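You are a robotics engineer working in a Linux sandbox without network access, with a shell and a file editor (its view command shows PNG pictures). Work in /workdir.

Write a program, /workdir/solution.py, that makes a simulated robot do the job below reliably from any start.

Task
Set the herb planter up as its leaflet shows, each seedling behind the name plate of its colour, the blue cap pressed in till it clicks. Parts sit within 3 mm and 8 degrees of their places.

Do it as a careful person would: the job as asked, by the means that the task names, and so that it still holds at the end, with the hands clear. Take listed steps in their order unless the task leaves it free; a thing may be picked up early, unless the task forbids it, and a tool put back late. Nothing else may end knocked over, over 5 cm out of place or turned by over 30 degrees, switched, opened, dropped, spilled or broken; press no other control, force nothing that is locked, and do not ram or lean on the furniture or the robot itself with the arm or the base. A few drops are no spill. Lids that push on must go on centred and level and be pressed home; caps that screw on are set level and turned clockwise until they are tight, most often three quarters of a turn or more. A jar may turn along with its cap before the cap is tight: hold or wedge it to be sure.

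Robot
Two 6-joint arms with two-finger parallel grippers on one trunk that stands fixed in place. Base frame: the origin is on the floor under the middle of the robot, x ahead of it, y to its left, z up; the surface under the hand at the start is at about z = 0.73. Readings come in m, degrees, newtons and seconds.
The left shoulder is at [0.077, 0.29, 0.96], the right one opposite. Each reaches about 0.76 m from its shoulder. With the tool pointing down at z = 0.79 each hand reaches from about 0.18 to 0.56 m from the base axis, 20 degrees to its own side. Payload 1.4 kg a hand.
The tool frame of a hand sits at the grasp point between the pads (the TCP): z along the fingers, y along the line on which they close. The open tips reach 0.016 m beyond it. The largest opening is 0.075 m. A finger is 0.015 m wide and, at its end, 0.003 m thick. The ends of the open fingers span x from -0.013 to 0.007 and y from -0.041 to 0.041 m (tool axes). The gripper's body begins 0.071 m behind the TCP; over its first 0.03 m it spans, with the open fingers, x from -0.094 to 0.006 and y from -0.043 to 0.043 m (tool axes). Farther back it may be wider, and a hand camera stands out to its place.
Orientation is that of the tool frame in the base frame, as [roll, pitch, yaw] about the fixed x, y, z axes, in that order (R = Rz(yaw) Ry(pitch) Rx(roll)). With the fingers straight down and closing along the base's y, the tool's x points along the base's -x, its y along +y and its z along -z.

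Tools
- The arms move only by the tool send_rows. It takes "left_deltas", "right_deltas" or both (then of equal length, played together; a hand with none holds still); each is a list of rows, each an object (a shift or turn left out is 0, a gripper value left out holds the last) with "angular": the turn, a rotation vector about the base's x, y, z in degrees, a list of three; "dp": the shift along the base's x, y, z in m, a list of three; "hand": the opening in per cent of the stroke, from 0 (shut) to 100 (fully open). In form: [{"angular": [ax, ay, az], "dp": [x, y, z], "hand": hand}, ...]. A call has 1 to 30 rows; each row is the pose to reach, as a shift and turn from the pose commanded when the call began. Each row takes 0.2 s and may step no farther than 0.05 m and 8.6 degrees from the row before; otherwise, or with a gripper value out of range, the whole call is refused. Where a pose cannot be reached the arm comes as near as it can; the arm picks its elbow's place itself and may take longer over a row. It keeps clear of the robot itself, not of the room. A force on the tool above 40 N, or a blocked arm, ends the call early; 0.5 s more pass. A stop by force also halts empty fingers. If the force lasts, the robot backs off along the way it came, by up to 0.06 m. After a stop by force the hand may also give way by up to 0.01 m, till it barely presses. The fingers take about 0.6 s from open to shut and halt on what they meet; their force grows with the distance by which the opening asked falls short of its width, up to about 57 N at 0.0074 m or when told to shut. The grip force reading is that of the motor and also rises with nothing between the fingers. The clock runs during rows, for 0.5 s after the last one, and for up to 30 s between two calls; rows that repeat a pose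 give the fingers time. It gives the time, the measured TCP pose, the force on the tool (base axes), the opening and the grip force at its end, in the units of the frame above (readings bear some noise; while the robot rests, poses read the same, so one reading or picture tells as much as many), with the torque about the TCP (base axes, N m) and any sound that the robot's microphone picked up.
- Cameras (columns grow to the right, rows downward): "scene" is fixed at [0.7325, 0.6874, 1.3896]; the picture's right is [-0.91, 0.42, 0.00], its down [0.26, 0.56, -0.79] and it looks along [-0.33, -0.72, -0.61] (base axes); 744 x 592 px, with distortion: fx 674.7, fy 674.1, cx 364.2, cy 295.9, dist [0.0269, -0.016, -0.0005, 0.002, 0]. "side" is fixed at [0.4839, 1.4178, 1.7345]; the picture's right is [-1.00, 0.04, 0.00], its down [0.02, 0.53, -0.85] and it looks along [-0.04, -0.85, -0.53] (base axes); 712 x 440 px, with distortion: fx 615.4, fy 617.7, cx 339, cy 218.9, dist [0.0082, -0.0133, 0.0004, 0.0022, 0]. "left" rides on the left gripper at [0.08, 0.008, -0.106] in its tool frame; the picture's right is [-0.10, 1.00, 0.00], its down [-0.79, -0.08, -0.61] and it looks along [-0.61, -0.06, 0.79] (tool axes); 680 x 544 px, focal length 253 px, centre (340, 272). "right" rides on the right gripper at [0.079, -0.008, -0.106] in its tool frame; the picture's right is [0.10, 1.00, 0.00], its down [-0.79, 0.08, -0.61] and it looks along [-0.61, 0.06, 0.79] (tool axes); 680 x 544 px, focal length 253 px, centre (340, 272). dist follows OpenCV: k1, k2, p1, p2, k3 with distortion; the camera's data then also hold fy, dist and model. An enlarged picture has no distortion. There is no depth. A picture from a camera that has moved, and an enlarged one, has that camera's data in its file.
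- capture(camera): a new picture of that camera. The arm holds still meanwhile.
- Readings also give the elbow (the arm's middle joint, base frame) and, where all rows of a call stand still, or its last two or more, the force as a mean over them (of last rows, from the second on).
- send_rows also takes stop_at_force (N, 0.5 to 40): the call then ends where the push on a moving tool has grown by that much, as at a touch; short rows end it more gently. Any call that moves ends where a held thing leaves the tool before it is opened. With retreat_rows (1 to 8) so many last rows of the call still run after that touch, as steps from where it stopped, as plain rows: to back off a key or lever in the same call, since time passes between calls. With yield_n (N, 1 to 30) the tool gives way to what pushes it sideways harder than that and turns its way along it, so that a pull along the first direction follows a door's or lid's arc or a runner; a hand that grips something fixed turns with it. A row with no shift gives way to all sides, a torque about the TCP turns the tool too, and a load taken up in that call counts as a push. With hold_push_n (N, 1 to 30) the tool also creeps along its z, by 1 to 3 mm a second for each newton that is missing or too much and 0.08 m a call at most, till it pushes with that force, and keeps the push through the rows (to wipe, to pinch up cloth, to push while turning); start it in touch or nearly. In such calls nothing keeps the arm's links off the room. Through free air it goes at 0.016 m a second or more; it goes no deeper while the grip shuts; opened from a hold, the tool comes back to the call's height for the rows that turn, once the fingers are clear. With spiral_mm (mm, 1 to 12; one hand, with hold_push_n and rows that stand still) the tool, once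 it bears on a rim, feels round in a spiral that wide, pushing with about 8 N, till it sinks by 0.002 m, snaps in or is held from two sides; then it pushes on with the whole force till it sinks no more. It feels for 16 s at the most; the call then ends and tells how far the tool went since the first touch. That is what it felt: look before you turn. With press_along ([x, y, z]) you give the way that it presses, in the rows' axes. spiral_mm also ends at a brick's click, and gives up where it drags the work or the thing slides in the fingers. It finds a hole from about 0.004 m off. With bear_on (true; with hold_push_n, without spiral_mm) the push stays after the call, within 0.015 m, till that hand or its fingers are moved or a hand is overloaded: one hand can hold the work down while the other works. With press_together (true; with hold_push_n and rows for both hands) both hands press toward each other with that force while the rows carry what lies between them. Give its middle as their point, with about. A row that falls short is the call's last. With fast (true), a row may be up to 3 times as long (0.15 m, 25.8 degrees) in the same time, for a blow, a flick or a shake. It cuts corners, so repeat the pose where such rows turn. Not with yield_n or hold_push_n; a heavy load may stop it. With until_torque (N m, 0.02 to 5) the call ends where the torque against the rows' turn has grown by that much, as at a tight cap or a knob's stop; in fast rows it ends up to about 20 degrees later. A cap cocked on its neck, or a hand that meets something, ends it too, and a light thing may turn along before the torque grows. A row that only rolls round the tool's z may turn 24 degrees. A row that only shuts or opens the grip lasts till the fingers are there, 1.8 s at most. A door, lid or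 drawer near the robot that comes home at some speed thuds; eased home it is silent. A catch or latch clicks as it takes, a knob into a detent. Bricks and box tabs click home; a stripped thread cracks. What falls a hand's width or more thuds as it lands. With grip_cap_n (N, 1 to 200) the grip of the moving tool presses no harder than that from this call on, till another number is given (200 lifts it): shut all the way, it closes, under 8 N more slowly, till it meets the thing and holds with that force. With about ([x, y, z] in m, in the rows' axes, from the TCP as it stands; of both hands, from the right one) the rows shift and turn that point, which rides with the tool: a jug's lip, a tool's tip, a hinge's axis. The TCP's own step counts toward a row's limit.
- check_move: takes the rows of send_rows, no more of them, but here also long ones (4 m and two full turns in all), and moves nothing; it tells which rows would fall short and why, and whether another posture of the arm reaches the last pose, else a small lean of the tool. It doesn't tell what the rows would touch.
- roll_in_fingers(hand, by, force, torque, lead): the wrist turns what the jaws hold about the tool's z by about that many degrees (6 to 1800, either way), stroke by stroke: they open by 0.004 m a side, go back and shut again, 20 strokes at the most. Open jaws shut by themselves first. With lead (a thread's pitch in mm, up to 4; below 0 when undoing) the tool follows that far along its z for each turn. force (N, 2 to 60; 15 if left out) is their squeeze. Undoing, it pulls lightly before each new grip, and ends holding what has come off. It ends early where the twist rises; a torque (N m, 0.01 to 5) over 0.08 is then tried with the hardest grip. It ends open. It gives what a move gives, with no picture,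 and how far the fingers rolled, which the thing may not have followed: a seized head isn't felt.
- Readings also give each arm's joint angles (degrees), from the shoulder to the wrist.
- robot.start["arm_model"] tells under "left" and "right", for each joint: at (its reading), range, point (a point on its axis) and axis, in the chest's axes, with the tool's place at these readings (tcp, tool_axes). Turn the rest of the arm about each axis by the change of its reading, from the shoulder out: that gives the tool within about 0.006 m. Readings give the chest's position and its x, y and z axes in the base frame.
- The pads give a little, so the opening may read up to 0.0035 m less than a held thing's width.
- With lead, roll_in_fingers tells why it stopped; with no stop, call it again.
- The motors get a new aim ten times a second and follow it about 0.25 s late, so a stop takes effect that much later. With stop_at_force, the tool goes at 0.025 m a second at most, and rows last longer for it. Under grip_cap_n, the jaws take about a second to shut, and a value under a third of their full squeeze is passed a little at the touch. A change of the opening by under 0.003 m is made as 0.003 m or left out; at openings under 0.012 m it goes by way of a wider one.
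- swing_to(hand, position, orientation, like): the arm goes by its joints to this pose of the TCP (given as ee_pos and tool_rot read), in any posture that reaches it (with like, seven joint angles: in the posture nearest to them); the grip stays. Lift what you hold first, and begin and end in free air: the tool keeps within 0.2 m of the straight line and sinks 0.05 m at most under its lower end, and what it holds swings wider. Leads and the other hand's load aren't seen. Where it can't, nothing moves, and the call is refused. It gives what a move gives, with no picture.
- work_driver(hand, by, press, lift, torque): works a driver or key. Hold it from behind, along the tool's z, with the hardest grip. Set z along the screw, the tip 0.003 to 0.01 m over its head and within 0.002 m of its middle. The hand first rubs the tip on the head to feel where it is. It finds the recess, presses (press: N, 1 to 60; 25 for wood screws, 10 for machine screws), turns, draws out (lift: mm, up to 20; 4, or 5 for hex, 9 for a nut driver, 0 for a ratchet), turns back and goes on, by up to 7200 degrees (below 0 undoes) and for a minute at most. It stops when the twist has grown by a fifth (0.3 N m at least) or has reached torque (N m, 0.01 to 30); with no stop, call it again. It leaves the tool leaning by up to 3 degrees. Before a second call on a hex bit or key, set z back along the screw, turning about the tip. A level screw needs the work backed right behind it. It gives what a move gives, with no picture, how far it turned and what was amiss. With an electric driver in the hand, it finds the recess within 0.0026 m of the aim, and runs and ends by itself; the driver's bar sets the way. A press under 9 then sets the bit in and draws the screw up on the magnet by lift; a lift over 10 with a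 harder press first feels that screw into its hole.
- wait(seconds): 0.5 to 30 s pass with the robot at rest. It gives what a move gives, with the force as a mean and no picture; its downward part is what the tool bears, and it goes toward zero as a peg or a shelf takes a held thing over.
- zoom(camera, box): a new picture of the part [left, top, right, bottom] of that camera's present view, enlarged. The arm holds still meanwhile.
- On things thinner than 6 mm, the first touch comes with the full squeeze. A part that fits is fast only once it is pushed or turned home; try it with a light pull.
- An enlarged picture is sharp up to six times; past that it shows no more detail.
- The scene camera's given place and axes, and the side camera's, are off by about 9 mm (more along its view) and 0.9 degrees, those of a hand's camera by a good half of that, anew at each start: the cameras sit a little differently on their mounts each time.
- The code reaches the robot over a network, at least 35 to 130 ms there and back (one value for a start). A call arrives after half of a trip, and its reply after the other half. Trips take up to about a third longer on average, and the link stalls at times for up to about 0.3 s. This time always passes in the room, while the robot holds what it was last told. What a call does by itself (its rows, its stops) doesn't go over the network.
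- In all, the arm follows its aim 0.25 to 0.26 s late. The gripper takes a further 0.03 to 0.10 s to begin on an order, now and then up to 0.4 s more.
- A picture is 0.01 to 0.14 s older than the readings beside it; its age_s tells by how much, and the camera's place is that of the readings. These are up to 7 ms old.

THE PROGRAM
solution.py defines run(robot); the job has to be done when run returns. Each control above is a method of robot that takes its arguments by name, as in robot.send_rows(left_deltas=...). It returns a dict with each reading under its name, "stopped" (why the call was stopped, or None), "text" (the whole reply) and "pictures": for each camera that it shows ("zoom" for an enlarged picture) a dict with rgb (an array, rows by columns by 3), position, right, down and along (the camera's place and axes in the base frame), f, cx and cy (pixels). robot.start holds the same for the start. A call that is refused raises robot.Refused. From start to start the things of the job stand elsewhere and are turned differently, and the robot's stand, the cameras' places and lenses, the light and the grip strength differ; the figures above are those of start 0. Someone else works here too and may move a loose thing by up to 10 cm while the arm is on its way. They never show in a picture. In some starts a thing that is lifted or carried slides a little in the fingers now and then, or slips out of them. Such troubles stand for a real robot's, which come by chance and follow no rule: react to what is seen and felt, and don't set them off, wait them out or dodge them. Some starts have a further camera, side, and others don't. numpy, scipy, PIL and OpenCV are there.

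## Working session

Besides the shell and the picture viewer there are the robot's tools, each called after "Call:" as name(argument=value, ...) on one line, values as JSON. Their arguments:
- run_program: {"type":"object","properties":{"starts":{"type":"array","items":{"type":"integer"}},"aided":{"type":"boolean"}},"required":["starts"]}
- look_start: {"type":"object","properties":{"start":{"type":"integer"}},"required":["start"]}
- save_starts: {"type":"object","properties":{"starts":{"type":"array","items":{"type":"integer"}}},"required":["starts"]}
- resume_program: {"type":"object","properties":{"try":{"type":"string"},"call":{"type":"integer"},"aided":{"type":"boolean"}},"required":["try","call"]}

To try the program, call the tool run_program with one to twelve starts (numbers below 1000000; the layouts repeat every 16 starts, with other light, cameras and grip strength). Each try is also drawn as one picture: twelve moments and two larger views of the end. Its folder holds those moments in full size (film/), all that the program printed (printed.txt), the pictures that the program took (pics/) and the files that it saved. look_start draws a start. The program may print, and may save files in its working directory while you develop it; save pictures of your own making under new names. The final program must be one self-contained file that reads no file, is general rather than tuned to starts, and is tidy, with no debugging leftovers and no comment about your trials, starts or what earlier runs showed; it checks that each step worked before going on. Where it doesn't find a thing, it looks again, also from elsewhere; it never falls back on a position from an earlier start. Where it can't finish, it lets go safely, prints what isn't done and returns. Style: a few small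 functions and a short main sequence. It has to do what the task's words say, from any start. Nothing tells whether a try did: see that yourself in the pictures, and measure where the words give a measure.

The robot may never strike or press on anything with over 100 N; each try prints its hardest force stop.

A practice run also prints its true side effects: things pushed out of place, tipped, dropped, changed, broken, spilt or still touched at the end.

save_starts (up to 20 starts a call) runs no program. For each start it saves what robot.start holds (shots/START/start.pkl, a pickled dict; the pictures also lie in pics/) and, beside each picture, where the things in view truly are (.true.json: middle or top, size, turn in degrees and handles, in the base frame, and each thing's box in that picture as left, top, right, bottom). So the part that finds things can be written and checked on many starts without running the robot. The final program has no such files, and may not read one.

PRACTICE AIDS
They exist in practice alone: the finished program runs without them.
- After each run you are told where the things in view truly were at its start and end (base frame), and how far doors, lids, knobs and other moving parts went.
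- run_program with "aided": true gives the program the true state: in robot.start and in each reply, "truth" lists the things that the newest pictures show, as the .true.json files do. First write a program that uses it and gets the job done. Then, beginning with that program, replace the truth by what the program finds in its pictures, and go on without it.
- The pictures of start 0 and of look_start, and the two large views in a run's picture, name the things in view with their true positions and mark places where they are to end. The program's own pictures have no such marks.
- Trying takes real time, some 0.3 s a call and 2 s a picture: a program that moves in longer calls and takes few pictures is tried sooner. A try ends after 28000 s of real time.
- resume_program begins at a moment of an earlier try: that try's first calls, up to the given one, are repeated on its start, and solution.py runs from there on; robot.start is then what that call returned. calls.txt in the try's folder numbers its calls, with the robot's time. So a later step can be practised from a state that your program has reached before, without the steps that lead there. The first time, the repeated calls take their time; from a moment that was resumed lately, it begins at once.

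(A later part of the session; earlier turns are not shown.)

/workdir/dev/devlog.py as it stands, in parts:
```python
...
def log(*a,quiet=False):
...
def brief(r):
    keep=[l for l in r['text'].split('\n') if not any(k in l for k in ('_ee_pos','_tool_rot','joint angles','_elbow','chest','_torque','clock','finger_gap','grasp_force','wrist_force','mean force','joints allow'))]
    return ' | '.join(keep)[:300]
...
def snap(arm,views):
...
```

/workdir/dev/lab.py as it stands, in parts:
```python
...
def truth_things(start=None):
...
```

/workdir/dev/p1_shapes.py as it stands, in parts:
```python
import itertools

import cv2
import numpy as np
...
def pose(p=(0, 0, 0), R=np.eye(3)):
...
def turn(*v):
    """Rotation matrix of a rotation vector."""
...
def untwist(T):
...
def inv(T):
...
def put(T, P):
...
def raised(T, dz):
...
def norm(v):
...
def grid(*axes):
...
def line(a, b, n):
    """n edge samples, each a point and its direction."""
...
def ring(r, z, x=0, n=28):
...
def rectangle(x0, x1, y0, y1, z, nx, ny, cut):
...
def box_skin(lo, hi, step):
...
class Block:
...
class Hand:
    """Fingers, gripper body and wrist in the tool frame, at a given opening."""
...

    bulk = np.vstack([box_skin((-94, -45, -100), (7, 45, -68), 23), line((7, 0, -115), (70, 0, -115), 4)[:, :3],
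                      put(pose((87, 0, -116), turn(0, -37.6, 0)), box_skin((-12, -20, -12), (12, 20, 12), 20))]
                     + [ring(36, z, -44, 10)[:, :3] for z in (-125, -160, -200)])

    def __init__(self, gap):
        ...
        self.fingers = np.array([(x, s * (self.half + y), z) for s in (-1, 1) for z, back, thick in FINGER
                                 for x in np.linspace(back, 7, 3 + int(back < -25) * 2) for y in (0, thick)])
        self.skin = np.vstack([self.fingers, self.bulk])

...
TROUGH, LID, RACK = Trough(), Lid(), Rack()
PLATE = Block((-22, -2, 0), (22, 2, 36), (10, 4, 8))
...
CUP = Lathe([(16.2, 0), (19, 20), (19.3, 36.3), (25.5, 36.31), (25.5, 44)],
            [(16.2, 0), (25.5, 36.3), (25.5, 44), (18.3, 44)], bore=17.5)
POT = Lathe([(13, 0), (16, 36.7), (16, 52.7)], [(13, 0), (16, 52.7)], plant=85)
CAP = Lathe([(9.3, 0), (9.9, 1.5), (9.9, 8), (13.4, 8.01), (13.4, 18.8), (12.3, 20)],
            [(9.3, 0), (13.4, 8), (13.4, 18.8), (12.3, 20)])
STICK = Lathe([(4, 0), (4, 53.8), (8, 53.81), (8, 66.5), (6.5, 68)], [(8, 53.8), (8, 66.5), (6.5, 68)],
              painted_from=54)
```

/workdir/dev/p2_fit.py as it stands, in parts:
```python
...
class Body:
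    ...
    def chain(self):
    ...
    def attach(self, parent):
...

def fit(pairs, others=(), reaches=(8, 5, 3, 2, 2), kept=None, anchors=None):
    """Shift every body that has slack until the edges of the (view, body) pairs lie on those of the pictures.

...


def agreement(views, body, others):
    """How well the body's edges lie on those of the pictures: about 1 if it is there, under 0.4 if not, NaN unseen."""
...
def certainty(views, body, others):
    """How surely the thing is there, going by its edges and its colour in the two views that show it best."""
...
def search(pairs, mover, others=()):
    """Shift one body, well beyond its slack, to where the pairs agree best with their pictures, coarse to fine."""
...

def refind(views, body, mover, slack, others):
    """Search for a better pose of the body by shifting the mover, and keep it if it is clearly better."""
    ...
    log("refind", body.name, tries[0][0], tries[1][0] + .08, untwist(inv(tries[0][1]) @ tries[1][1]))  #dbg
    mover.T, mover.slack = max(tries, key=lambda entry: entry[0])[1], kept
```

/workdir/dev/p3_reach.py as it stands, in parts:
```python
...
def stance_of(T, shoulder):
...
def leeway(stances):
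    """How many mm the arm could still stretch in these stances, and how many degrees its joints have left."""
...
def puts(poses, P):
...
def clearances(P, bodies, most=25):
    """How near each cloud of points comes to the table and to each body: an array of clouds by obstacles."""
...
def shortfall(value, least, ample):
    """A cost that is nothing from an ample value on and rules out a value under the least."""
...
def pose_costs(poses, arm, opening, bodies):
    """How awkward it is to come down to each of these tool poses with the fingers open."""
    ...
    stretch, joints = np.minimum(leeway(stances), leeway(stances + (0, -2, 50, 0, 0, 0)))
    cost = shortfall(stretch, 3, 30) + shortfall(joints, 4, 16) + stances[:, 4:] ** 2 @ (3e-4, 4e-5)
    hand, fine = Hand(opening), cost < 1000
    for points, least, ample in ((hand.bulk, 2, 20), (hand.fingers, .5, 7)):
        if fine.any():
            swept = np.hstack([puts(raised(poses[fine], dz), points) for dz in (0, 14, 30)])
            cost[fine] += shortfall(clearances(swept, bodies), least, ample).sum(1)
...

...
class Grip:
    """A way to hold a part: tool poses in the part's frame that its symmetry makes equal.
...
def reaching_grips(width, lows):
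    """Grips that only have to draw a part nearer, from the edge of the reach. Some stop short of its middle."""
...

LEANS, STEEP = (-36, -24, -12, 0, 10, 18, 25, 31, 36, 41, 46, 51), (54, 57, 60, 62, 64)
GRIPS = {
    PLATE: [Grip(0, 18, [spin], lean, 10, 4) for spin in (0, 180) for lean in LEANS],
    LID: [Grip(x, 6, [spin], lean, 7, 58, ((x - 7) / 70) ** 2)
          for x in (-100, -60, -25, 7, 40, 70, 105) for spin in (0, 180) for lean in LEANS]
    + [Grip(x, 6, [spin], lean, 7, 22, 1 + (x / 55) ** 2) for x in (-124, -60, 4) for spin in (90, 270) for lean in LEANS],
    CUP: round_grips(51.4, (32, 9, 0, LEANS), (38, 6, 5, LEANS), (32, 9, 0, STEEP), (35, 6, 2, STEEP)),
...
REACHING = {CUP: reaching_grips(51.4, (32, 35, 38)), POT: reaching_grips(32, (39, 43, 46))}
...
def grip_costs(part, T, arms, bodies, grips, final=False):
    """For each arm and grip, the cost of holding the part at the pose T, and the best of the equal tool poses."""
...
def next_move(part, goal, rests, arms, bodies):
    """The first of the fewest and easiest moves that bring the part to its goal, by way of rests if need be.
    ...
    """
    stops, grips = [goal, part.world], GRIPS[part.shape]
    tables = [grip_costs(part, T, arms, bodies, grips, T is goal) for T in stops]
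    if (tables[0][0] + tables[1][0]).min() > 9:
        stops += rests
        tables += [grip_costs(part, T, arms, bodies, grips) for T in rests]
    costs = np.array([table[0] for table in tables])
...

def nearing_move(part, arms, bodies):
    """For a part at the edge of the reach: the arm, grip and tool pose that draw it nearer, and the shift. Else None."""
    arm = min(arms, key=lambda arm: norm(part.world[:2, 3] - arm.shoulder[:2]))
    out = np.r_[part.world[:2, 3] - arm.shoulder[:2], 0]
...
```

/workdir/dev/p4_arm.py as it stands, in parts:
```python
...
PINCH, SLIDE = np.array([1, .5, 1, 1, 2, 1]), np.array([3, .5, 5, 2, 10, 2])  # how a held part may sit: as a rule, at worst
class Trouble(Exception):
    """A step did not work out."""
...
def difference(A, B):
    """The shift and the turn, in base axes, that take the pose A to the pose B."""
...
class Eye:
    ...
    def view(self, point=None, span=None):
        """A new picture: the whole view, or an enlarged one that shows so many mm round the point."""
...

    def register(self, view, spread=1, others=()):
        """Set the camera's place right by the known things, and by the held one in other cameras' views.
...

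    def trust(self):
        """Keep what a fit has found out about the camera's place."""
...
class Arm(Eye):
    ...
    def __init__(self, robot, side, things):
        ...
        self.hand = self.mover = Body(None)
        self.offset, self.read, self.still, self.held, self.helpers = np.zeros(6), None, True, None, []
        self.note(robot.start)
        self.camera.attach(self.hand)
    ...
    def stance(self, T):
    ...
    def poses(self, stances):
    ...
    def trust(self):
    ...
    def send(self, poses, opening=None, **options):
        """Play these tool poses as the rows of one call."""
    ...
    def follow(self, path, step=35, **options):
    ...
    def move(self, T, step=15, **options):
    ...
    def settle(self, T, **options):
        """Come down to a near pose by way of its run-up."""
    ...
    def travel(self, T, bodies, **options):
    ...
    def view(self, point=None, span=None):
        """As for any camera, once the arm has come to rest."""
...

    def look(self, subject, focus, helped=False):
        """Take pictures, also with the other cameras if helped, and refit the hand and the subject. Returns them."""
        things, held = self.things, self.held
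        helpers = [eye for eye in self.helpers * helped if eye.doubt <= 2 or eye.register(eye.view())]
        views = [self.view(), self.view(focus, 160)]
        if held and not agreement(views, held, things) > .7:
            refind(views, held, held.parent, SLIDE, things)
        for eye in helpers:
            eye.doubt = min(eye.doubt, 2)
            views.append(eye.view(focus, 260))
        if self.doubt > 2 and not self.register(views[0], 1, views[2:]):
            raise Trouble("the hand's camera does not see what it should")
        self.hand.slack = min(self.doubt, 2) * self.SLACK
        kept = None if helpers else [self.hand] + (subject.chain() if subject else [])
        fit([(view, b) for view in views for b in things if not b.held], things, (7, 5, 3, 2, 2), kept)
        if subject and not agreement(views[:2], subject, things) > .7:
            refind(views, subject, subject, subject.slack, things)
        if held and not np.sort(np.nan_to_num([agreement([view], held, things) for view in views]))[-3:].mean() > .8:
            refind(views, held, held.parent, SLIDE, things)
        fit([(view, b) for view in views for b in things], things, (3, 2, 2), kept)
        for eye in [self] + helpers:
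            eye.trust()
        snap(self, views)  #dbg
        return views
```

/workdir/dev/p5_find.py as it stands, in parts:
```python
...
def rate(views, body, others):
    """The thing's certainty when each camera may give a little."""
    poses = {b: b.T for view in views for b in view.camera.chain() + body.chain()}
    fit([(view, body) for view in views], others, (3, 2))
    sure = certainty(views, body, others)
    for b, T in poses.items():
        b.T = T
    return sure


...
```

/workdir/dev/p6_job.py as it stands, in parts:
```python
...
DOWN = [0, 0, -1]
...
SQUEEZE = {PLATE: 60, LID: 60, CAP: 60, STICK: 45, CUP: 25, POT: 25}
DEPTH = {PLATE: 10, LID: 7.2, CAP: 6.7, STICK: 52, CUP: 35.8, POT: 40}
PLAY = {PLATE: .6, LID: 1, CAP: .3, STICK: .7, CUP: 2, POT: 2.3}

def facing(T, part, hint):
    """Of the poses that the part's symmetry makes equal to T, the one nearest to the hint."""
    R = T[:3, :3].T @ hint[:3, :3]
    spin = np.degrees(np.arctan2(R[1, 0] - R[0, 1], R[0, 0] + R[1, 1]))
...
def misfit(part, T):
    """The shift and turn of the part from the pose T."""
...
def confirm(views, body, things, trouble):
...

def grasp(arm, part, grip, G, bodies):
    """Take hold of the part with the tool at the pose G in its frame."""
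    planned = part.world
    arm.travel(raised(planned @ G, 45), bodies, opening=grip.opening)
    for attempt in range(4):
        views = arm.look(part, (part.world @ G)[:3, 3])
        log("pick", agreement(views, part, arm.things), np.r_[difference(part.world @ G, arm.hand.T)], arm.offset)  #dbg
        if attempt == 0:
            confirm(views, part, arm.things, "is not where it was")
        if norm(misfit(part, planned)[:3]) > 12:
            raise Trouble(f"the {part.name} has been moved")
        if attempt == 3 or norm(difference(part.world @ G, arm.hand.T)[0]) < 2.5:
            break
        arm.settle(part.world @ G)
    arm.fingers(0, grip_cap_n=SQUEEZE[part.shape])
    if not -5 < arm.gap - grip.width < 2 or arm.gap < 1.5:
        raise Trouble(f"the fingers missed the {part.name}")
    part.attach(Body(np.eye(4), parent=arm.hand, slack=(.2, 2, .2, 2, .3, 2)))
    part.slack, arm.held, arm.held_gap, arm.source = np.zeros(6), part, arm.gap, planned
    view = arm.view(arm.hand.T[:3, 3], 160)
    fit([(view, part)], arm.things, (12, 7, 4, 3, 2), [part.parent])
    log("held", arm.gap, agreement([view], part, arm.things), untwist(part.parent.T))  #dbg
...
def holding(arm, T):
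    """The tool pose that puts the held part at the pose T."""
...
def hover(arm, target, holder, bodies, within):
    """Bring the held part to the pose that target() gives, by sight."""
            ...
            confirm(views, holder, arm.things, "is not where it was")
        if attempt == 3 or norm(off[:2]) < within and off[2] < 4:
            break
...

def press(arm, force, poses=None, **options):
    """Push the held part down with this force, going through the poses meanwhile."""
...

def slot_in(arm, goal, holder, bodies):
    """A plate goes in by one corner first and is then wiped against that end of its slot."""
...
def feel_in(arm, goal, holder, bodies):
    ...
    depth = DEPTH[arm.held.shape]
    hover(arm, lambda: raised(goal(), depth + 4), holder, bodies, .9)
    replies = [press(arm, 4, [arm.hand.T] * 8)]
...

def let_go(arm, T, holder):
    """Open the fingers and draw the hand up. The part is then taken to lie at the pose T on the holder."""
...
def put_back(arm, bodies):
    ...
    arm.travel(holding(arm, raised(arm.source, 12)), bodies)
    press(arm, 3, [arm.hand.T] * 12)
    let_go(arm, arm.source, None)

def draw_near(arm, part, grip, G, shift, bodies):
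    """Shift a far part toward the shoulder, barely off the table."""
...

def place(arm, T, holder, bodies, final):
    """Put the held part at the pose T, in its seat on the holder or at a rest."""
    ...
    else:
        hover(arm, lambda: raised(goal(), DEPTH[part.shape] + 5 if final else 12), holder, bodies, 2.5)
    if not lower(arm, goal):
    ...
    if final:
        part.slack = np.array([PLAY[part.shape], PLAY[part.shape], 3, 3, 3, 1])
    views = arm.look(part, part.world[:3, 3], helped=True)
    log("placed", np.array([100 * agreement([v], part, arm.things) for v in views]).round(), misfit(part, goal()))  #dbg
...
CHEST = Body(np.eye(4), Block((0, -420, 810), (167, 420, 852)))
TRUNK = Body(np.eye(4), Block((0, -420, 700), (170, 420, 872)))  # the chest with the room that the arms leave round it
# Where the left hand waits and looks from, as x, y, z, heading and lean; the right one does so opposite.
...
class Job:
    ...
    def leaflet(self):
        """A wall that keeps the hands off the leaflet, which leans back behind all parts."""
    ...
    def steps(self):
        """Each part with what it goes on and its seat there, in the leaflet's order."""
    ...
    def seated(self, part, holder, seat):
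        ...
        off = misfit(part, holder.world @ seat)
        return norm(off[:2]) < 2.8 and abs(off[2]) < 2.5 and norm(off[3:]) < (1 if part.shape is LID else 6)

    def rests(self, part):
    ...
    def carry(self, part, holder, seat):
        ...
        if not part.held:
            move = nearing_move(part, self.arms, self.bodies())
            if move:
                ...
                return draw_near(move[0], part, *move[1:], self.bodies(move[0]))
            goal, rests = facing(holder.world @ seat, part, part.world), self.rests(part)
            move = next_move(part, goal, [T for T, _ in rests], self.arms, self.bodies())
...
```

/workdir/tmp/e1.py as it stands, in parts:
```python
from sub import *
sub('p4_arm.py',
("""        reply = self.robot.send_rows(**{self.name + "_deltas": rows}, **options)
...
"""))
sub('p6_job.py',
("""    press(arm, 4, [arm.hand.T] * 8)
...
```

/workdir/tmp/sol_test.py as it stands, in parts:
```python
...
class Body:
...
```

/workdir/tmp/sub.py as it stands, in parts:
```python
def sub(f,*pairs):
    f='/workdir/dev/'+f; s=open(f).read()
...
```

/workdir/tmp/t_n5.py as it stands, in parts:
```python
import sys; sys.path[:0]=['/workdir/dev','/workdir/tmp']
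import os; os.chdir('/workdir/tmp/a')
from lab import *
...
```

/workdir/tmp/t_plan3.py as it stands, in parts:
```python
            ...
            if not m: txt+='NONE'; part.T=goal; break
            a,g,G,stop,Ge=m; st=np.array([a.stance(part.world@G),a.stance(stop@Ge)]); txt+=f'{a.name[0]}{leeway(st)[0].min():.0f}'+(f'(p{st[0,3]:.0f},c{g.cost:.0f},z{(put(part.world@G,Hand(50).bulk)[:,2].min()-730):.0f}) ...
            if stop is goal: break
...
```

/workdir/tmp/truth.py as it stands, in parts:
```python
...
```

```bash
cd /workdir/tmp; cat > e2.py <<'E'
from sub import *
sub('devlog.py',("'joints allow'))]","'joints allow','stops so far'))]"))
sub('p1_shapes.py',
("""    bulk = np.vstack([box_skin((-94, -45, -100), (7, 45, -68), 23), line((7, 0, -115), (70, 0, -115), 4)[:, :3],
                      put(pose((87, 0, -116), turn(0, -37.6, 0)), box_skin((-12, -20, -12), (12, 20, 12), 20))]
                     + [ring(36, z, -44, 10)[:, :3] for z in (-125, -160, -200)])
""","""    bulk = np.vstack([grid(np.linspace(-94, 7, 9), np.linspace(-45, 45, 8), [-68]),
                      *[rectangle(-94, 7, -45, 45, z, 7, 6, 0)[:, :3] for z in (-84, -100)],
                      line((7, 0, -115), (70, 0, -115), 5)[:, :3],
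                      put(pose((87, 0, -116), turn(0, -37.6, 0)), box_skin((-12, -20, -12), (12, 20, 12), 14)),
                      *[ring(36, z, -44, 10)[:, :3] for z in (-125, -160, -200)]])
"""),
("3 + int(back < -25) * 2)","3 + int(-back / 18))"))
sub('p3_reach.py',("for dz in (0, 14, 30)]","for dz in (0, 18)]"))
E
python3 e2.py; cat > world.py <<'E'
import sys; sys.path[:0]=['/workdir/dev','/workdir/tmp']
from lab import *
from truth import start,truth
class R: pass
def world(s):
    r=R(); r.start=start(s); Arm.calibrate=lambda self:None; job=Job(r); B=truth_things(s)
    if not any(b.shape is TROUGH for b in B):
        ref=truth_things(11); j0=[t for t in truth(11) if 'plum' in t['name']][0]; j1=[t for t in truth(s) if 'plum' in t['name']][0]
        B.append(Body(pose(1000*(np.array(j1['centre'])-j0['centre']))@[b for b in ref if b.shape is TROUGH][0].T,TROUGH,name='trough',colour='cream'))
    for b in job.kit.values():
        c=[x for x in B if x.shape is b.shape and x.colour==b.colour]
        if c: B.remove(c[0]); b.T=c[0].T; job.things.append(b)
    job.walls.append(job.leaflet())
    for a,sg in zip(job.arms,(1,-1)): a.hand.T=pose((335,sg*320,1030),turn(0,0,-45*sg)@turn(0,144,0))
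    return job
E
cat > t_roll.py <<'E'
from world import *
import os; os.chdir('/workdir/tmp/a')
def best(job,part,skip=()):
    arm=min(job.arms,key=lambda a:norm(part.world[:2,3]-a.shoulder[:2])); out=part.world[:2,3]-arm.shoulder[:2]
    T=pose(part.world[:3,3],turn(0,0,np.degrees(np.arctan2(out[1],out[0]))))
    bodies=[b for b in job.bodies() if b is not part and b.name not in skip]+[Body(T,part.shape)]
    w=32 if part.shape is POT else 51.4; h=Hand(min(75,w+24)); res={}
    for roll in (0,-12,12,-24,24,-36,36):
        P=[];K=[]
        for low in ((39,45) if part.shape is POT else (32,37)):
          for depth in (7,2,-3):
            for lean in range(52,81,4):
                G=Grip(0,low,[0],lean,depth,w).poses[0]@pose(R=turn(0,0,roll))
                for spin in range(-30,31,6): P.append(T@pose(R=turn(0,0,spin))@G); K.append((low,depth,lean,spin))
        P=np.array(P); st=stance_of(P,arm.shoulder); s,j=leeway(st); ok=np.flatnonzero((s>0)&(j>4))
        if not len(ok): continue
        cb=clearances(puts(P[ok],h.bulk),bodies).min(1); cf=clearances(puts(P[ok],h.fingers),bodies).min(1)
        m=np.minimum(np.minimum(s[ok],cb),cf*2); k=m.argmax()
        if m[k]>res.get(abs(roll),(-99,))[0]: res[abs(roll)]=(m[k],roll,K[ok[k]])
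    return ' | '.join(f'{v[0]:.0f} r{v[1]} {v[2]}' for v in res.values())
for s in map(int,sys.argv[1:]):
    job=world(s)
    far=[p for p,_,_ in job.steps() if p in job.things and p.shape in (POT,CUP) and min(norm(p.world[:2,3]-a.shoulder[:2]) for a in job.arms)>700]
    for p in far: print(s,p.name,round(min(norm(p.world[:2,3]-a.shoulder[:2]) for a in job.arms)),'start',best(job,p),flush=True)
    for part,holder,seat in job.steps():
        if part in far: print(s,part.name,'    turn',best(job,part),flush=True)
        if part in job.things: part.T=holder.world@seat
E
export OMP_NUM_THREADS=1 OPENBLAS_NUM_THREADS=1; (python3 t_roll.py 0 1 2 3 4 5 6 7 > r1.txt 2>&1 &  python3 t_roll.py 8 9 10 11 12 13 14 15 > r2.txt 2>&1; wait); cat r1.txt r2.txt | sed 's/, /,/g'
```

```text
0 cup 3 708 start 18 r0 (37,2,60,-12) | 18 r12 (37,7,60,-12) | 21 r24 (37,7,60,-12) | 19 r36 (37,2,60,6)
0 cup 3     turn 20 r0 (37,2,60,-12) | 18 r12 (37,7,60,-12) | 21 r24 (37,7,60,-12) | 23 r36 (37,-3,56,-12)
2 cup 3 714 start 9 r0 (37,7,64,-24) | 17 r12 (37,-3,60,-18) | 19 r24 (37,-3,60,-18) | 20 r36 (32,2,60,-12)
2 cup 3     turn 20 r0 (37,-3,60,-6) | 18 r-12 (37,-3,60,-6) | 21 r24 (37,2,60,-6) | 22 r36 (37,-3,60,0)
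3 chives seedling 731 start 3 r0 (45,2,68,24) | 6 r-12 (45,-3,64,18) | 6 r-24 (45,-3,68,18) | 5 r-36 (45,7,64,6)
3 chives seedling     turn 5 r0 (45,-3,68,24) | 10 r-12 (45,-3,64,18) | 14 r-24 (45,-3,64,18) | 5 r-36 (39,7,64,24)
5 chives seedling 753 start -3 r0 (45,2,68,0) | -1 r-12 (45,-3,68,12) | 2 r-24 (45,2,68,6) | 3 r36 (45,-3,68,-18)
5 chives seedling     turn -3 r0 (45,-3,68,-6) | -1 r-12 (45,-3,68,12) | 2 r-24 (45,2,68,6) | 2 r-36 (45,7,72,0)
6 cup 3 730 start 9 r0 (37,2,64,0) | 7 r12 (37,-3,60,0) | 9 r24 (37,2,64,-18) | 14 r36 (37,-3,64,-18)
6 cup 3     turn 9 r0 (37,7,64,-6) | 7 r12 (37,-3,60,-6) | 10 r24 (37,-3,60,-6) | 16 r36 (37,2,64,-18)
10 chives seedling 712 start 12 r0 (45,2,60,0) | 12 r-12 (45,2,60,-6) | 11 r-24 (45,2,60,-12) | 6 r-36 (45,7,60,18)
10 chives seedling     turn 12 r0 (45,-3,56,0) | 11 r12 (45,7,60,6) | 10 r24 (45,2,60,12) | 6 r-36 (45,7,56,24)
11 chives seedling 709 start 8 r0 (39,7,56,-6) | 8 r-12 (45,-3,56,-12) | 9 r-24 (45,2,60,-18) | 6 r36 (45,7,60,12)
11 chives seedling     turn 18 r0 (45,-3,60,-6) | 18 r-12 (45,-3,60,-12) | 14 r-24 (45,-3,64,30) | 6 r-36 (45,7,60,18)
13 cup 3 742 start 5 r0 (37,-3,64,0) | 5 r12 (37,-3,64,-6) | 7 r24 (37,-3,64,-6) | 10 r36 (37,-3,64,-12)
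13 cup 3     turn 5 r0 (37,-3,64,0) | 5 r12 (37,-3,64,-6) | 7 r24 (37,-3,64,-6) | 10 r36 (37,-3,64,-12)
14 chives seedling 717 start 0 r0 (45,7,56,0) | 4 r-12 (45,-3,64,30) | 5 r-24 (45,-3,64,24) | 5 r-36 (45,7,56,18)
14 chives seedling     turn 10 r0 (39,2,60,0) | 12 r12 (45,-3,60,6) | 12 r-24 (45,2,64,30) | 6 r-36 (45,7,60,24)
15 cup 3 746 start 1 r0 (37,-3,64,0) | 1 r12 (37,-3,64,-6) | 3 r-24 (37,-3,64,6) | 5 r-36 (37,-3,64,12)
15 cup 3     turn 1 r0 (37,-3,64,0) | 1 r12 (37,-3,64,-6) | 3 r-24 (37,-3,64,6) | 5 r-36 (37,-3,64,12)
```

```bash
cd /workdir/tmp; cat > e3.py <<'E'
from sub import *
sub('p1_shapes.py',("import itertools\n","import itertools\nfrom contextlib import contextmanager\n"))
sub('p2_fit.py',
('''def fit(pairs, others=(), reaches=(8, 5, 3, 2, 2), kept=None, anchors=None):''','''@contextmanager
def keeping(pairs, *kept):
    """Of the bodies that these (view, body) pairs hang on, all but the kept ones go back to where they were."""
    poses = {b: b.T for view, body in pairs for b in view.camera.chain() + body.chain() if b not in kept}
    yield
    for b, T in poses.items():
        b.T = T


def fit(pairs, others=(), reaches=(8, 5, 3, 2, 2), kept=None, anchors=None):'''))
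sub('p5_find.py',
('''    poses = {b: b.T for view in views for b in view.camera.chain() + body.chain()}
    fit([(view, body) for view in views], others, (3, 2))
    sure = certainty(views, body, others)
    for b, T in poses.items():
        b.T = T
    return sure
''','''    pairs = [(view, body) for view in views]
    with keeping(pairs):
        fit(pairs, others, (3, 2))
        return certainty(views, body, others)
'''))
cut('p4_arm.py','    def register(','    def trust(','''    def register(self, view, spread=1, others=(), insist=False):
        """Set the camera's place right by the known things, and by the held one in other cameras' views.

        Returns whether the pictures then agree with them. If they do not, the best try is kept only where insisted on.
        """
        pairs, T, tries = [(view, b) for b in self.things if not b.held], self.mover.T, []
        pairs += [(other, b) for other in others for b in self.things if self.mover in b.chain()]
        for attempt in (1, 1.7, .5):
            self.mover.T, self.mover.slack = T, self.SLACK * self.doubt * spread * attempt
            search(pairs, self.mover, self.things)
            with keeping(pairs, self.mover):
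                fit(pairs, self.things, (5, 3, 2))
                scores = np.array([agreement([v], b, self.things) for v, b in pairs])
            good = (scores > .6).sum() >= np.clip((scores >= 0).sum() / 2, 1, 4)
            tries.append((good + np.nansum(scores ** 2), self.mover.T))
            log("register", self.name, good, (100 * scores[scores >= 0]).round(), untwist(inv(T) @ self.mover.T), quiet=good and attempt == 1)  #dbg
            if good:
                break
        self.mover.T, self.mover.slack = best_of(tries) if good or insist else T, self.SLACK * self.doubt
        return good

''')
sub('p2_fit.py',
("    mover.T, mover.slack = max(tries, key=lambda entry: entry[0])[1], kept","    mover.T, mover.slack = best_of(tries), kept"),
("def refind(",'''def best_of(tries):
    return max(tries, key=lambda entry: entry[0])[1]


def showing(views, body, others):
    """The body's mean agreement in the three views that show it best; 0 where none shows it."""
    scores = sorted(score for score in (agreement([view], body, others) for view in views) if score >= 0)
    return np.mean(scores[-3:] or 0)


def refind('''))
cut('p4_arm.py','    def look(',None,'''    def look(self, subject, focus, helped=False):
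        """Take pictures, refit the hand and the subject to them and return them.

        The other cameras help where that is asked for, and where the hand's own does not show the subject.
        """
        things, held = self.things, self.held
        helpers = [eye for eye in self.helpers * helped if eye.doubt <= 2 or eye.register(eye.view())]
        views = [self.view(), self.view(focus, 160)]
        if held and not agreement(views, held, things) > .7:
            refind(views, held, held.parent, SLIDE, things)
        for eye in helpers:
            eye.doubt = min(eye.doubt, 2)
            views.append(eye.view(focus, 260))
        if self.doubt > 2:
            self.register(views[0], 1, views[2:], insist=True)
        self.hand.slack = min(self.doubt, 2) * self.SLACK
        kept = None if helpers else [self.hand] + (subject.chain() if subject else [])
        fit([(view, b) for view in views for b in things if not b.held], things, (7, 5, 3, 2, 2), kept)
        if subject and showing(views, subject, things) < (.9 if helpers else .7):
            refind(views, subject, subject, subject.slack, things)
        if held and showing(views, held, things) < .8:
            refind(views, held, held.parent, SLIDE, things)
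        if subject and not helped and showing(views, subject, things) < .55:
            return self.look(subject, focus, helped=True)
        fit([(view, b) for view in views for b in things], things, (3, 2, 2), kept)
        for eye in [self] + helpers:
            eye.trust()
        snap(self, views)  #dbg
        return views
''')
sub('p4_arm.py',
("        self.offset, self.read, self.still, self.held, self.helpers = np.zeros(6), None, True, None, []\n",
 "        self.offset, self.read, self.still, self.held = np.zeros(6), None, True, None\n        self.helpers, self.shunned = [], []  # the other eyes; tool poses where a grip has failed\n"))
sub('p3_reach.py',
("    hand, fine = Hand(opening), cost < 1000\n","""    for T in arm.shunned:
        cost += 8 * np.exp(-norm(poses[:, :3, 3] - T[:3, 3]) ** 2 / 900 - ((poses - T)[:, :3, :3] ** 2).sum((1, 2)) * 2)
    hand, fine = Hand(opening), cost < 1000
"""))
cut('p6_job.py','def grasp(','    part.attach(Body(np.eye(4)','''def grasp(arm, part, grip, G, bodies):
    """Take hold of the part with the tool at the pose G in its frame."""
    planned = part.world
    arm.travel(raised(planned @ G, 45), bodies, opening=grip.opening)
    for attempt in range(4):
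        views = arm.look(part, (part.world @ G)[:3, 3])
        off = difference(part.world @ G, arm.hand.T)[0]
        log("pick", len(views), showing(views, part, arm.things), np.r_[difference(part.world @ G, arm.hand.T)], arm.offset)  #dbg
        if attempt == 0:
            confirm(views, part, arm.things, "is not where it was")
        if norm(misfit(part, planned)[:3]) > 12:
            raise Trouble(f"the {part.name} has been moved")
        if attempt == 3 or norm(off) < 2.5 or attempt and off[2] > 9:
            break
        arm.settle(part.world @ G)
    if norm(off) < 7:
        arm.fingers(0, grip_cap_n=SQUEEZE[part.shape])
    if not -5 < arm.gap - grip.width < 4 or arm.gap < 1.5:
        arm.shunned.append(part.world @ G)
        raise Trouble(f"the fingers missed the {part.name}")
''')
sub('p6_job.py',
("        if attempt == 3 or norm(off[:2]) < within and off[2] < 4:","        if attempt == 4 or norm(off[:2] / within) < 1 + attempt / 4 and abs(off[2]) < 4:"),
("""    for attempt in range(4):
        views = arm.look(holder,""","""    for attempt in range(5):
        views = arm.look(holder,"""),
("holder, bodies, 2.5)","holder, bodies, 1.5 if final else 4)"),
("holder, bodies, .9)","holder, bodies, .8)"),
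("TRUNK = Body(np.eye(4), Block((0, -420, 700), (170, 420, 872)))","TRUNK = Body(np.eye(4), Block((0, -420, 700), (175, 420, 872)))"),
("""        return norm(off[:2]) < 2.8 and abs(off[2]) < 2.5 and norm(off[3:]) < (1 if part.shape is LID else 6)
""","""        return all(np.less((norm(off[:2]), abs(off[2]), norm(off[3:])), SEATED[part.shape]))
"""),
("""

def facing(""","""# How far a part that sits in its seat may seem to be off: sideways, in height and in degrees.
SEATED = {PLATE: (2.5, 2.5, 5), LID: (2.5, 2, 1.5), CAP: (2.5, 2.2, 6), STICK: (3, 3, 7), CUP: (3.5, 3.5, 7), POT: (4.5, 4.5, 7)}


def facing("""),
("""        part.slack = np.array([PLAY[part.shape], PLAY[part.shape], 3, 3, 3, 1])
""","""        part.slack = np.array([1.5, .6, 3, 3, 7, 1] if part.shape is PLATE else [PLAY[part.shape]] * 2 + [3, 3, 3, 1])
"""))
cut('p6_job.py','def slot_in(','def let_go(','''def leaning(end, inset, height, tilt):
    """A plate's pose in its seat's frame, with its corner at this end lowest, so far from its place and so high."""
    corner = pose((end * PLATE.hi[0], 0, 0))
    return corner @ pose((-end * inset, 0, height), turn(0, end * tilt, 0)) @ inv(corner)


def slot_in(arm, goal, holder, bodies):
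    """A plate goes in by one corner, is moved against that end of its slot and is then stood upright."""
    def corner():
        P = put(inv(goal()) @ arm.held.world, grid(*zip(PLATE.lo, PLATE.hi)))
        return P[np.argsort(P[:, 2])[:2]].mean(0)

    def tool(*way, across=0):
        return holding(arm, goal() @ pose((0, across, 0)) @ leaning(*way))

    others = [b for b in bodies if b is not arm.held]
    end = (1, -1)[pose_costs(np.array([tool(end, 4, 6, 10) for end in (1, -1)]), arm, arm.gap, others).argmin()]
    hover(arm, lambda: goal() @ leaning(end, 4, 13.5, 10), holder, bodies, np.array([2.5, .6]))
    arm.move(raised(arm.hand.T, 4.5 - corner()[2]), 4)
    log("slid down", corner() * (end, 1, 1))  #dbg
    if corner()[2] > 7.5:
        sway = np.interp(range(16), (0, 3, 10, 14), (0, -5, 5, 0)) * np.sign(corner()[1])
        arm.send([pose(way * goal()[:3, 1] + (0, 0, -2)) @ arm.hand.T for way in sway])
        log("slid sway", corner() * (end, 1, 1))  #dbg
    if corner()[2] > 7.5:
        return False
    ways = ((-3, 6, 10), (-4.5, 5.5, 8), (-6, 1, 0))
    arm.follow(np.array([arm.hand.T] + [tool(end, *way, across=corner()[1]) for way in ways]), 2.5)
    log("slid in", misfit(arm.held, goal()) * (end, 1, 1, 1, end, 1))  #dbg
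    return misfit(arm.held, goal())[2] < 4


def feel_in(arm, goal, holder, bodies):
    """A part with little play is let down lightly; if it stays on the rim, it feels round for its seat.

    The cap is then pressed until it clicks.
    """
    depth = DEPTH[arm.held.shape]
    hover(arm, lambda: raised(goal(), depth + 4), holder, bodies, .8)
    clicked = press(arm, 4, 8)
    if not clicked and misfit(arm.held, goal())[2] > depth - 4:
        clicked = press(arm, 6, spiral_mm=4)
    if misfit(arm.held, goal())[2] > depth - 3:
        return False
    return arm.held.shape is not CAP or clicked or any(press(arm, force) for force in (14, 22, 30))


def lower(arm, goal):
    """Let the held part down onto its place, or until the fingers are about to touch what is there."""
    T, fingers = holding(arm, goal()), Hand(arm.gap + 12).fingers
    near = [b for b in arm.things if b is not arm.held]
    heights = np.arange(0, 20.)
    room = clearances(puts(np.array([raised(T, dz) for dz in heights]), fingers), near).min(1)
    T = raised(T, heights[np.argmax(room > 2)])
    for _ in range(3):
        if abs(arm.hand.T[2, 3] - T[2, 3]) > 2.5:
            arm.move(T, 8)
    log("lower", heights[np.argmax(room > 2)], np.r_[difference(T, arm.hand.T)])  #dbg
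    return arm.hand.T[2, 3] < T[2, 3] + 8


''')
cut('p6_job.py','def press(','def leaning(','''def press(arm, force, rows=6, **options):
    """Push the held part down with this force. Returns whether something was heard to click."""
    reply = arm.send([arm.hand.T] * rows, hold_push_n=force, press_along=DOWN, **options)
    log("press", force, options, misfit(arm.held, arm.goal()) if arm.held else "", reply[arm.name + "_wrist_force"], brief(reply))  #dbg
    return any(line.startswith("heard") and ("snap" in line or "click" in line) for line in reply["text"].splitlines())


''')
sub('p6_job.py',("press(arm, 3, [arm.hand.T] * 12)","press(arm, 3, 12)"))
E
python3 e3.py; cd ../dev; python3 -c "import p6_job"; grep -n "reaching_grips" -A3 p3_reach.py | head -20
```

```text
106:def reaching_grips(width, lows):
107-    """Grips that only have to draw a part nearer, from the edge of the reach. Some stop short of its middle."""
108-    return [Grip(0, low, range(-18, 19, 6), lean, depth, width, k + (9 - depth) ** 2 / 25)
109-            for k, low in enumerate(lows) for depth in (7, 4, 1, -2, -4) for lean in range(58, 73, 2)]
--
123:REACHING = {CUP: reaching_grips(51.4, (32, 35, 38)), POT: reaching_grips(32, (39, 43, 46))}
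124-DROP = {CUP: 7, POT: 7}  # these are let go so far above their seats, as the fingers reach below their rims
125-
126-
```

```bash
cd /workdir/tmp; cat > e4.py <<'E'
from sub import *
cut('p3_reach.py','def reaching_grips(','LEANS, STEEP','''def reaching_grips(width, lows, depths):
    """Grips for the edge of the reach. Some stop short of the part's middle."""
    return [Grip(0, low, range(0, 360, 6), lean, depth, width, k + (9 - depth) ** 2 / 25)
            for k, low in enumerate(lows) for depth in depths for lean in range(56, 73, 2)]


''')
sub('p3_reach.py',
("REACHING = {CUP: reaching_grips(51.4, (32, 35, 38)), POT: reaching_grips(32, (39, 43, 46))}",
 "REACHING = {CUP: reaching_grips(51.4, (32, 35, 38), (5, 1, -3, -7)), POT: reaching_grips(32, (39, 43, 46), (5, 2, -1, -4))}"),
("cost = shortfall(stretch, 3, 30) + shortfall(joints, 4, 16)","cost = 5 * shortfall(stretch, -6, 10) + shortfall(stretch, -6, 35) + shortfall(joints, 4, 16)\n    cost += 0"),
("\n    cost += 0 + stances","\n    cost += stances"),
("""    stops, grips = [goal, part.world], GRIPS[part.shape]
""","""    stops, grips = [goal, part.world], GRIPS[part.shape]
    if part.shape in REACHING and min(norm(part.world[:2, 3] - arm.shoulder[:2]) for arm in arms) > 700:
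        costs = grip_costs(part, part.world, arms, bodies, REACHING[part.shape])[0].min(0)
        grips = grips + [REACHING[part.shape][k] for k in np.argsort(costs)[:8]]
"""))
cut('p3_reach.py','\n\ndef nearing_move(',None,'')
cut('p6_job.py','def draw_near(','def place(','')
cut('p6_job.py','            move = nearing_move(','            goal, rests','')
E
python3 e4.py; cat > t_plan4.py <<'E'
from world import *
import os; os.chdir('/workdir/tmp/a')
for s in map(int,sys.argv[1:]):
    job=world(s); out=[]; t0=time.time()
    for part,holder,seat in job.steps():
        txt=''
        for _ in range(4):
            if part not in job.things: txt='?'; break
            goal=facing(holder.world@seat,part,part.world); rests=job.rests(part); m=next_move(part,goal,[T for T,_ in rests],job.arms,job.bodies())
            if not m: txt+='NONE'; part.T=goal; break
            a,g,G,stop,Ge=m; st=np.array([a.stance(part.world@G),a.stance(stop@Ge)]); others=[b for b in job.bodies() if b is not part]
            room=min(clearances(puts(T[None],Hand(g.opening).bulk),others).min() for T in (part.world@G,stop@Ge))
            txt+=f'{a.name[0]}{leeway(st)[0].min():.0f}'+(f'(p{st[0,3]:.0f},c{g.cost:.0f})' if st[0,3]<125 else '')+(f'[{room:.0f}]' if room<12 else ''); part.T=stop@Ge@inv(G)
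            if stop is goal: break
        out.append(txt)
    print(s,' '.join(out),f'{time.time()-t0:.0f}s',flush=True)
E
export OMP_NUM_THREADS=1 OPENBLAS_NUM_THREADS=1; (python3 t_plan4.py 0 1 2 3 4 5 6 7 > r1.txt 2>&1 &  python3 t_plan4.py 8 9 10 11 12 13 14 15 > r2.txt 2>&1; wait); cat r1.txt r2.txt
```

```text
Traceback (most recent call last):
  File "/workdir/tmp/t_plan4.py", line 9, in <module>
    goal=facing(holder.world@seat,part,part.world); rests=job.rests(part); m=next_move(part,goal,[T for T,_ in rests],job.arms,job.bodies())
                                                                             ~~~~~~~~~^^^^^^^^^^^^^^^^^^^^^^^^^^^^^^^^^^^^^^^^^^^^^^^^^^^^^^
  File "/workdir/dev/p3_reach.py", line 146, in next_move
    tables = [grip_costs(part, T, arms, bodies, grips, T is goal) for T in stops]
              ~~~~~~~~~~^^^^^^^^^^^^^^^^^^^^^^^^^^^^^^^^^^^^^^^^^
  File "/workdir/dev/p3_reach.py", line 132, in grip_costs
    costs = np.array([[pose_costs(T @ grip.poses, arm, grip.width + 12 if final else grip.opening, bodies)
ValueError: setting an array element with a sequence. The requested array has an inhomogeneous shape after 2 dimensions. The detected shape was (2, 42) + inhomogeneous part.
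8 r45 r59 r111 l26 r62 r94 l47 l52 r42 r58 r53 r55 4s
9 l39 l56 l35 l52 r47 l54 l83 l81 l51 l35 r40 r53 4s
Traceback (most recent call last):
  File "/workdir/tmp/t_plan4.py", line 9, in <module>
    goal=facing(holder.world@seat,part,part.world); rests=job.rests(part); m=next_move(part,goal,[T for T,_ in rests],job.arms,job.bodies())
                                                                             ~~~~~~~~~^^^^^^^^^^^^^^^^^^^^^^^^^^^^^^^^^^^^^^^^^^^^^^^^^^^^^^
  File "/workdir/dev/p3_reach.py", line 146, in next_move
    tables = [grip_costs(part, T, arms, bodies, grips, T is goal) for T in stops]
              ~~~~~~~~~~^^^^^^^^^^^^^^^^^^^^^^^^^^^^^^^^^^^^^^^^^
  File "/workdir/dev/p3_reach.py", line 132, in grip_costs
    costs = np.array([[pose_costs(T @ grip.poses, arm, grip.width + 12 if final else grip.opening, bodies)
ValueError: setting an array element with a sequence. The requested array has an inhomogeneous shape after 2 dimensions. The detected shape was (2, 42) + inhomogeneous part.
```

```bash
cd /workdir/tmp; cat > e5.py <<'E'
from sub import *
sub('p3_reach.py',
("""    costs = np.array([[pose_costs(T @ grip.poses, arm, grip.width + 12 if final else grip.opening, bodies)
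                       for grip in grips] for arm in arms])
    return costs.min(2) + [grip.cost / 2 for grip in grips], costs.argmin(2)
""","""    costs = [[pose_costs(T @ grip.poses, arm, grip.width + 12 if final else grip.opening, bodies) + grip.cost / 2
              for grip in grips] for arm in arms]
    return [np.array([[best(cost) for cost in row] for row in costs]) for best in (np.min, np.argmin)]
"""))
E
python3 e5.py; export OMP_NUM_THREADS=1 OPENBLAS_NUM_THREADS=1; (python3 t_plan4.py 0 1 2 3 4 5 6 7 > r1.txt 2>&1 &  python3 t_plan4.py 8 9 10 11 12 13 14 15 > r2.txt 2>&1; wait); cat r1.txt r2.txt
```

```text
0 l35 l41 r58 r29 l154[3] r101 l42 l47 l18(p121,c5) l40 r41 r67 6s
1 l41 l48 l50 l39l28 r35 r35 l69 l67 l59 r32 r16(p124,c3) r47 8s
2 l46 l41 r36 r62 r85 r101 l36 l29 l13(p120,c3) l36 r41 r67 4s
3 l51 l41 l43 l42 r36 l27 l80 l54 l19(p123,c3) r22 r7(p114,c5)[3] r46 4s
4 r51 r35 r28 l42 r45 r36 l45 l49 l35 r15 r13[5] r41 4s
5 r39 r32 r34 l37 r45 r45 l63 l47 l26[9] r18[10] NONE r45 4s
6 l46 l41 r60 r44 l102[2] r101 r37 l44 l10(p116,c6)[10] l56 r41 r67 5s
7 l85 l72 r48 r10[6]r45 r65 r51 l58 l48 l43 r50 r61 r39 8s
8 r45 r59 r111 l26 r62 r94 l47 l52 r42 r58 r53 r55 4s
9 l39 l56 l35 l52 r47 l54 l83 l81 l51 l35 r40 r53 4s
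10 l52 l41 l43 l23l36 r36 l35 l80 l54 l51 r17[10] r13(p122,c3)[12] r47 7s
11 l48 l48 l61 l12 r48 l42 l83 l92 l40 r39 r16(p122,c3) r54 5s
12 l70 r48 l35 l52 r47 l33 l79 l41 l54 l28 r46 r55 4s
13 l35 l41 r39 r44r33 r73 r101 l42 l38 l6(p114,c8)[4] l45 r41 r67 9s
14 l39 l41 l42 l22l35 r36 l21 l80 l53 l46 r16[10] r8(p122,c3)[8] r47 7s
15 l46 l41 r63 r33 r70[9] r101 l42 l45 l2(p114,c8)[4] l55 r41 r67 5s
```

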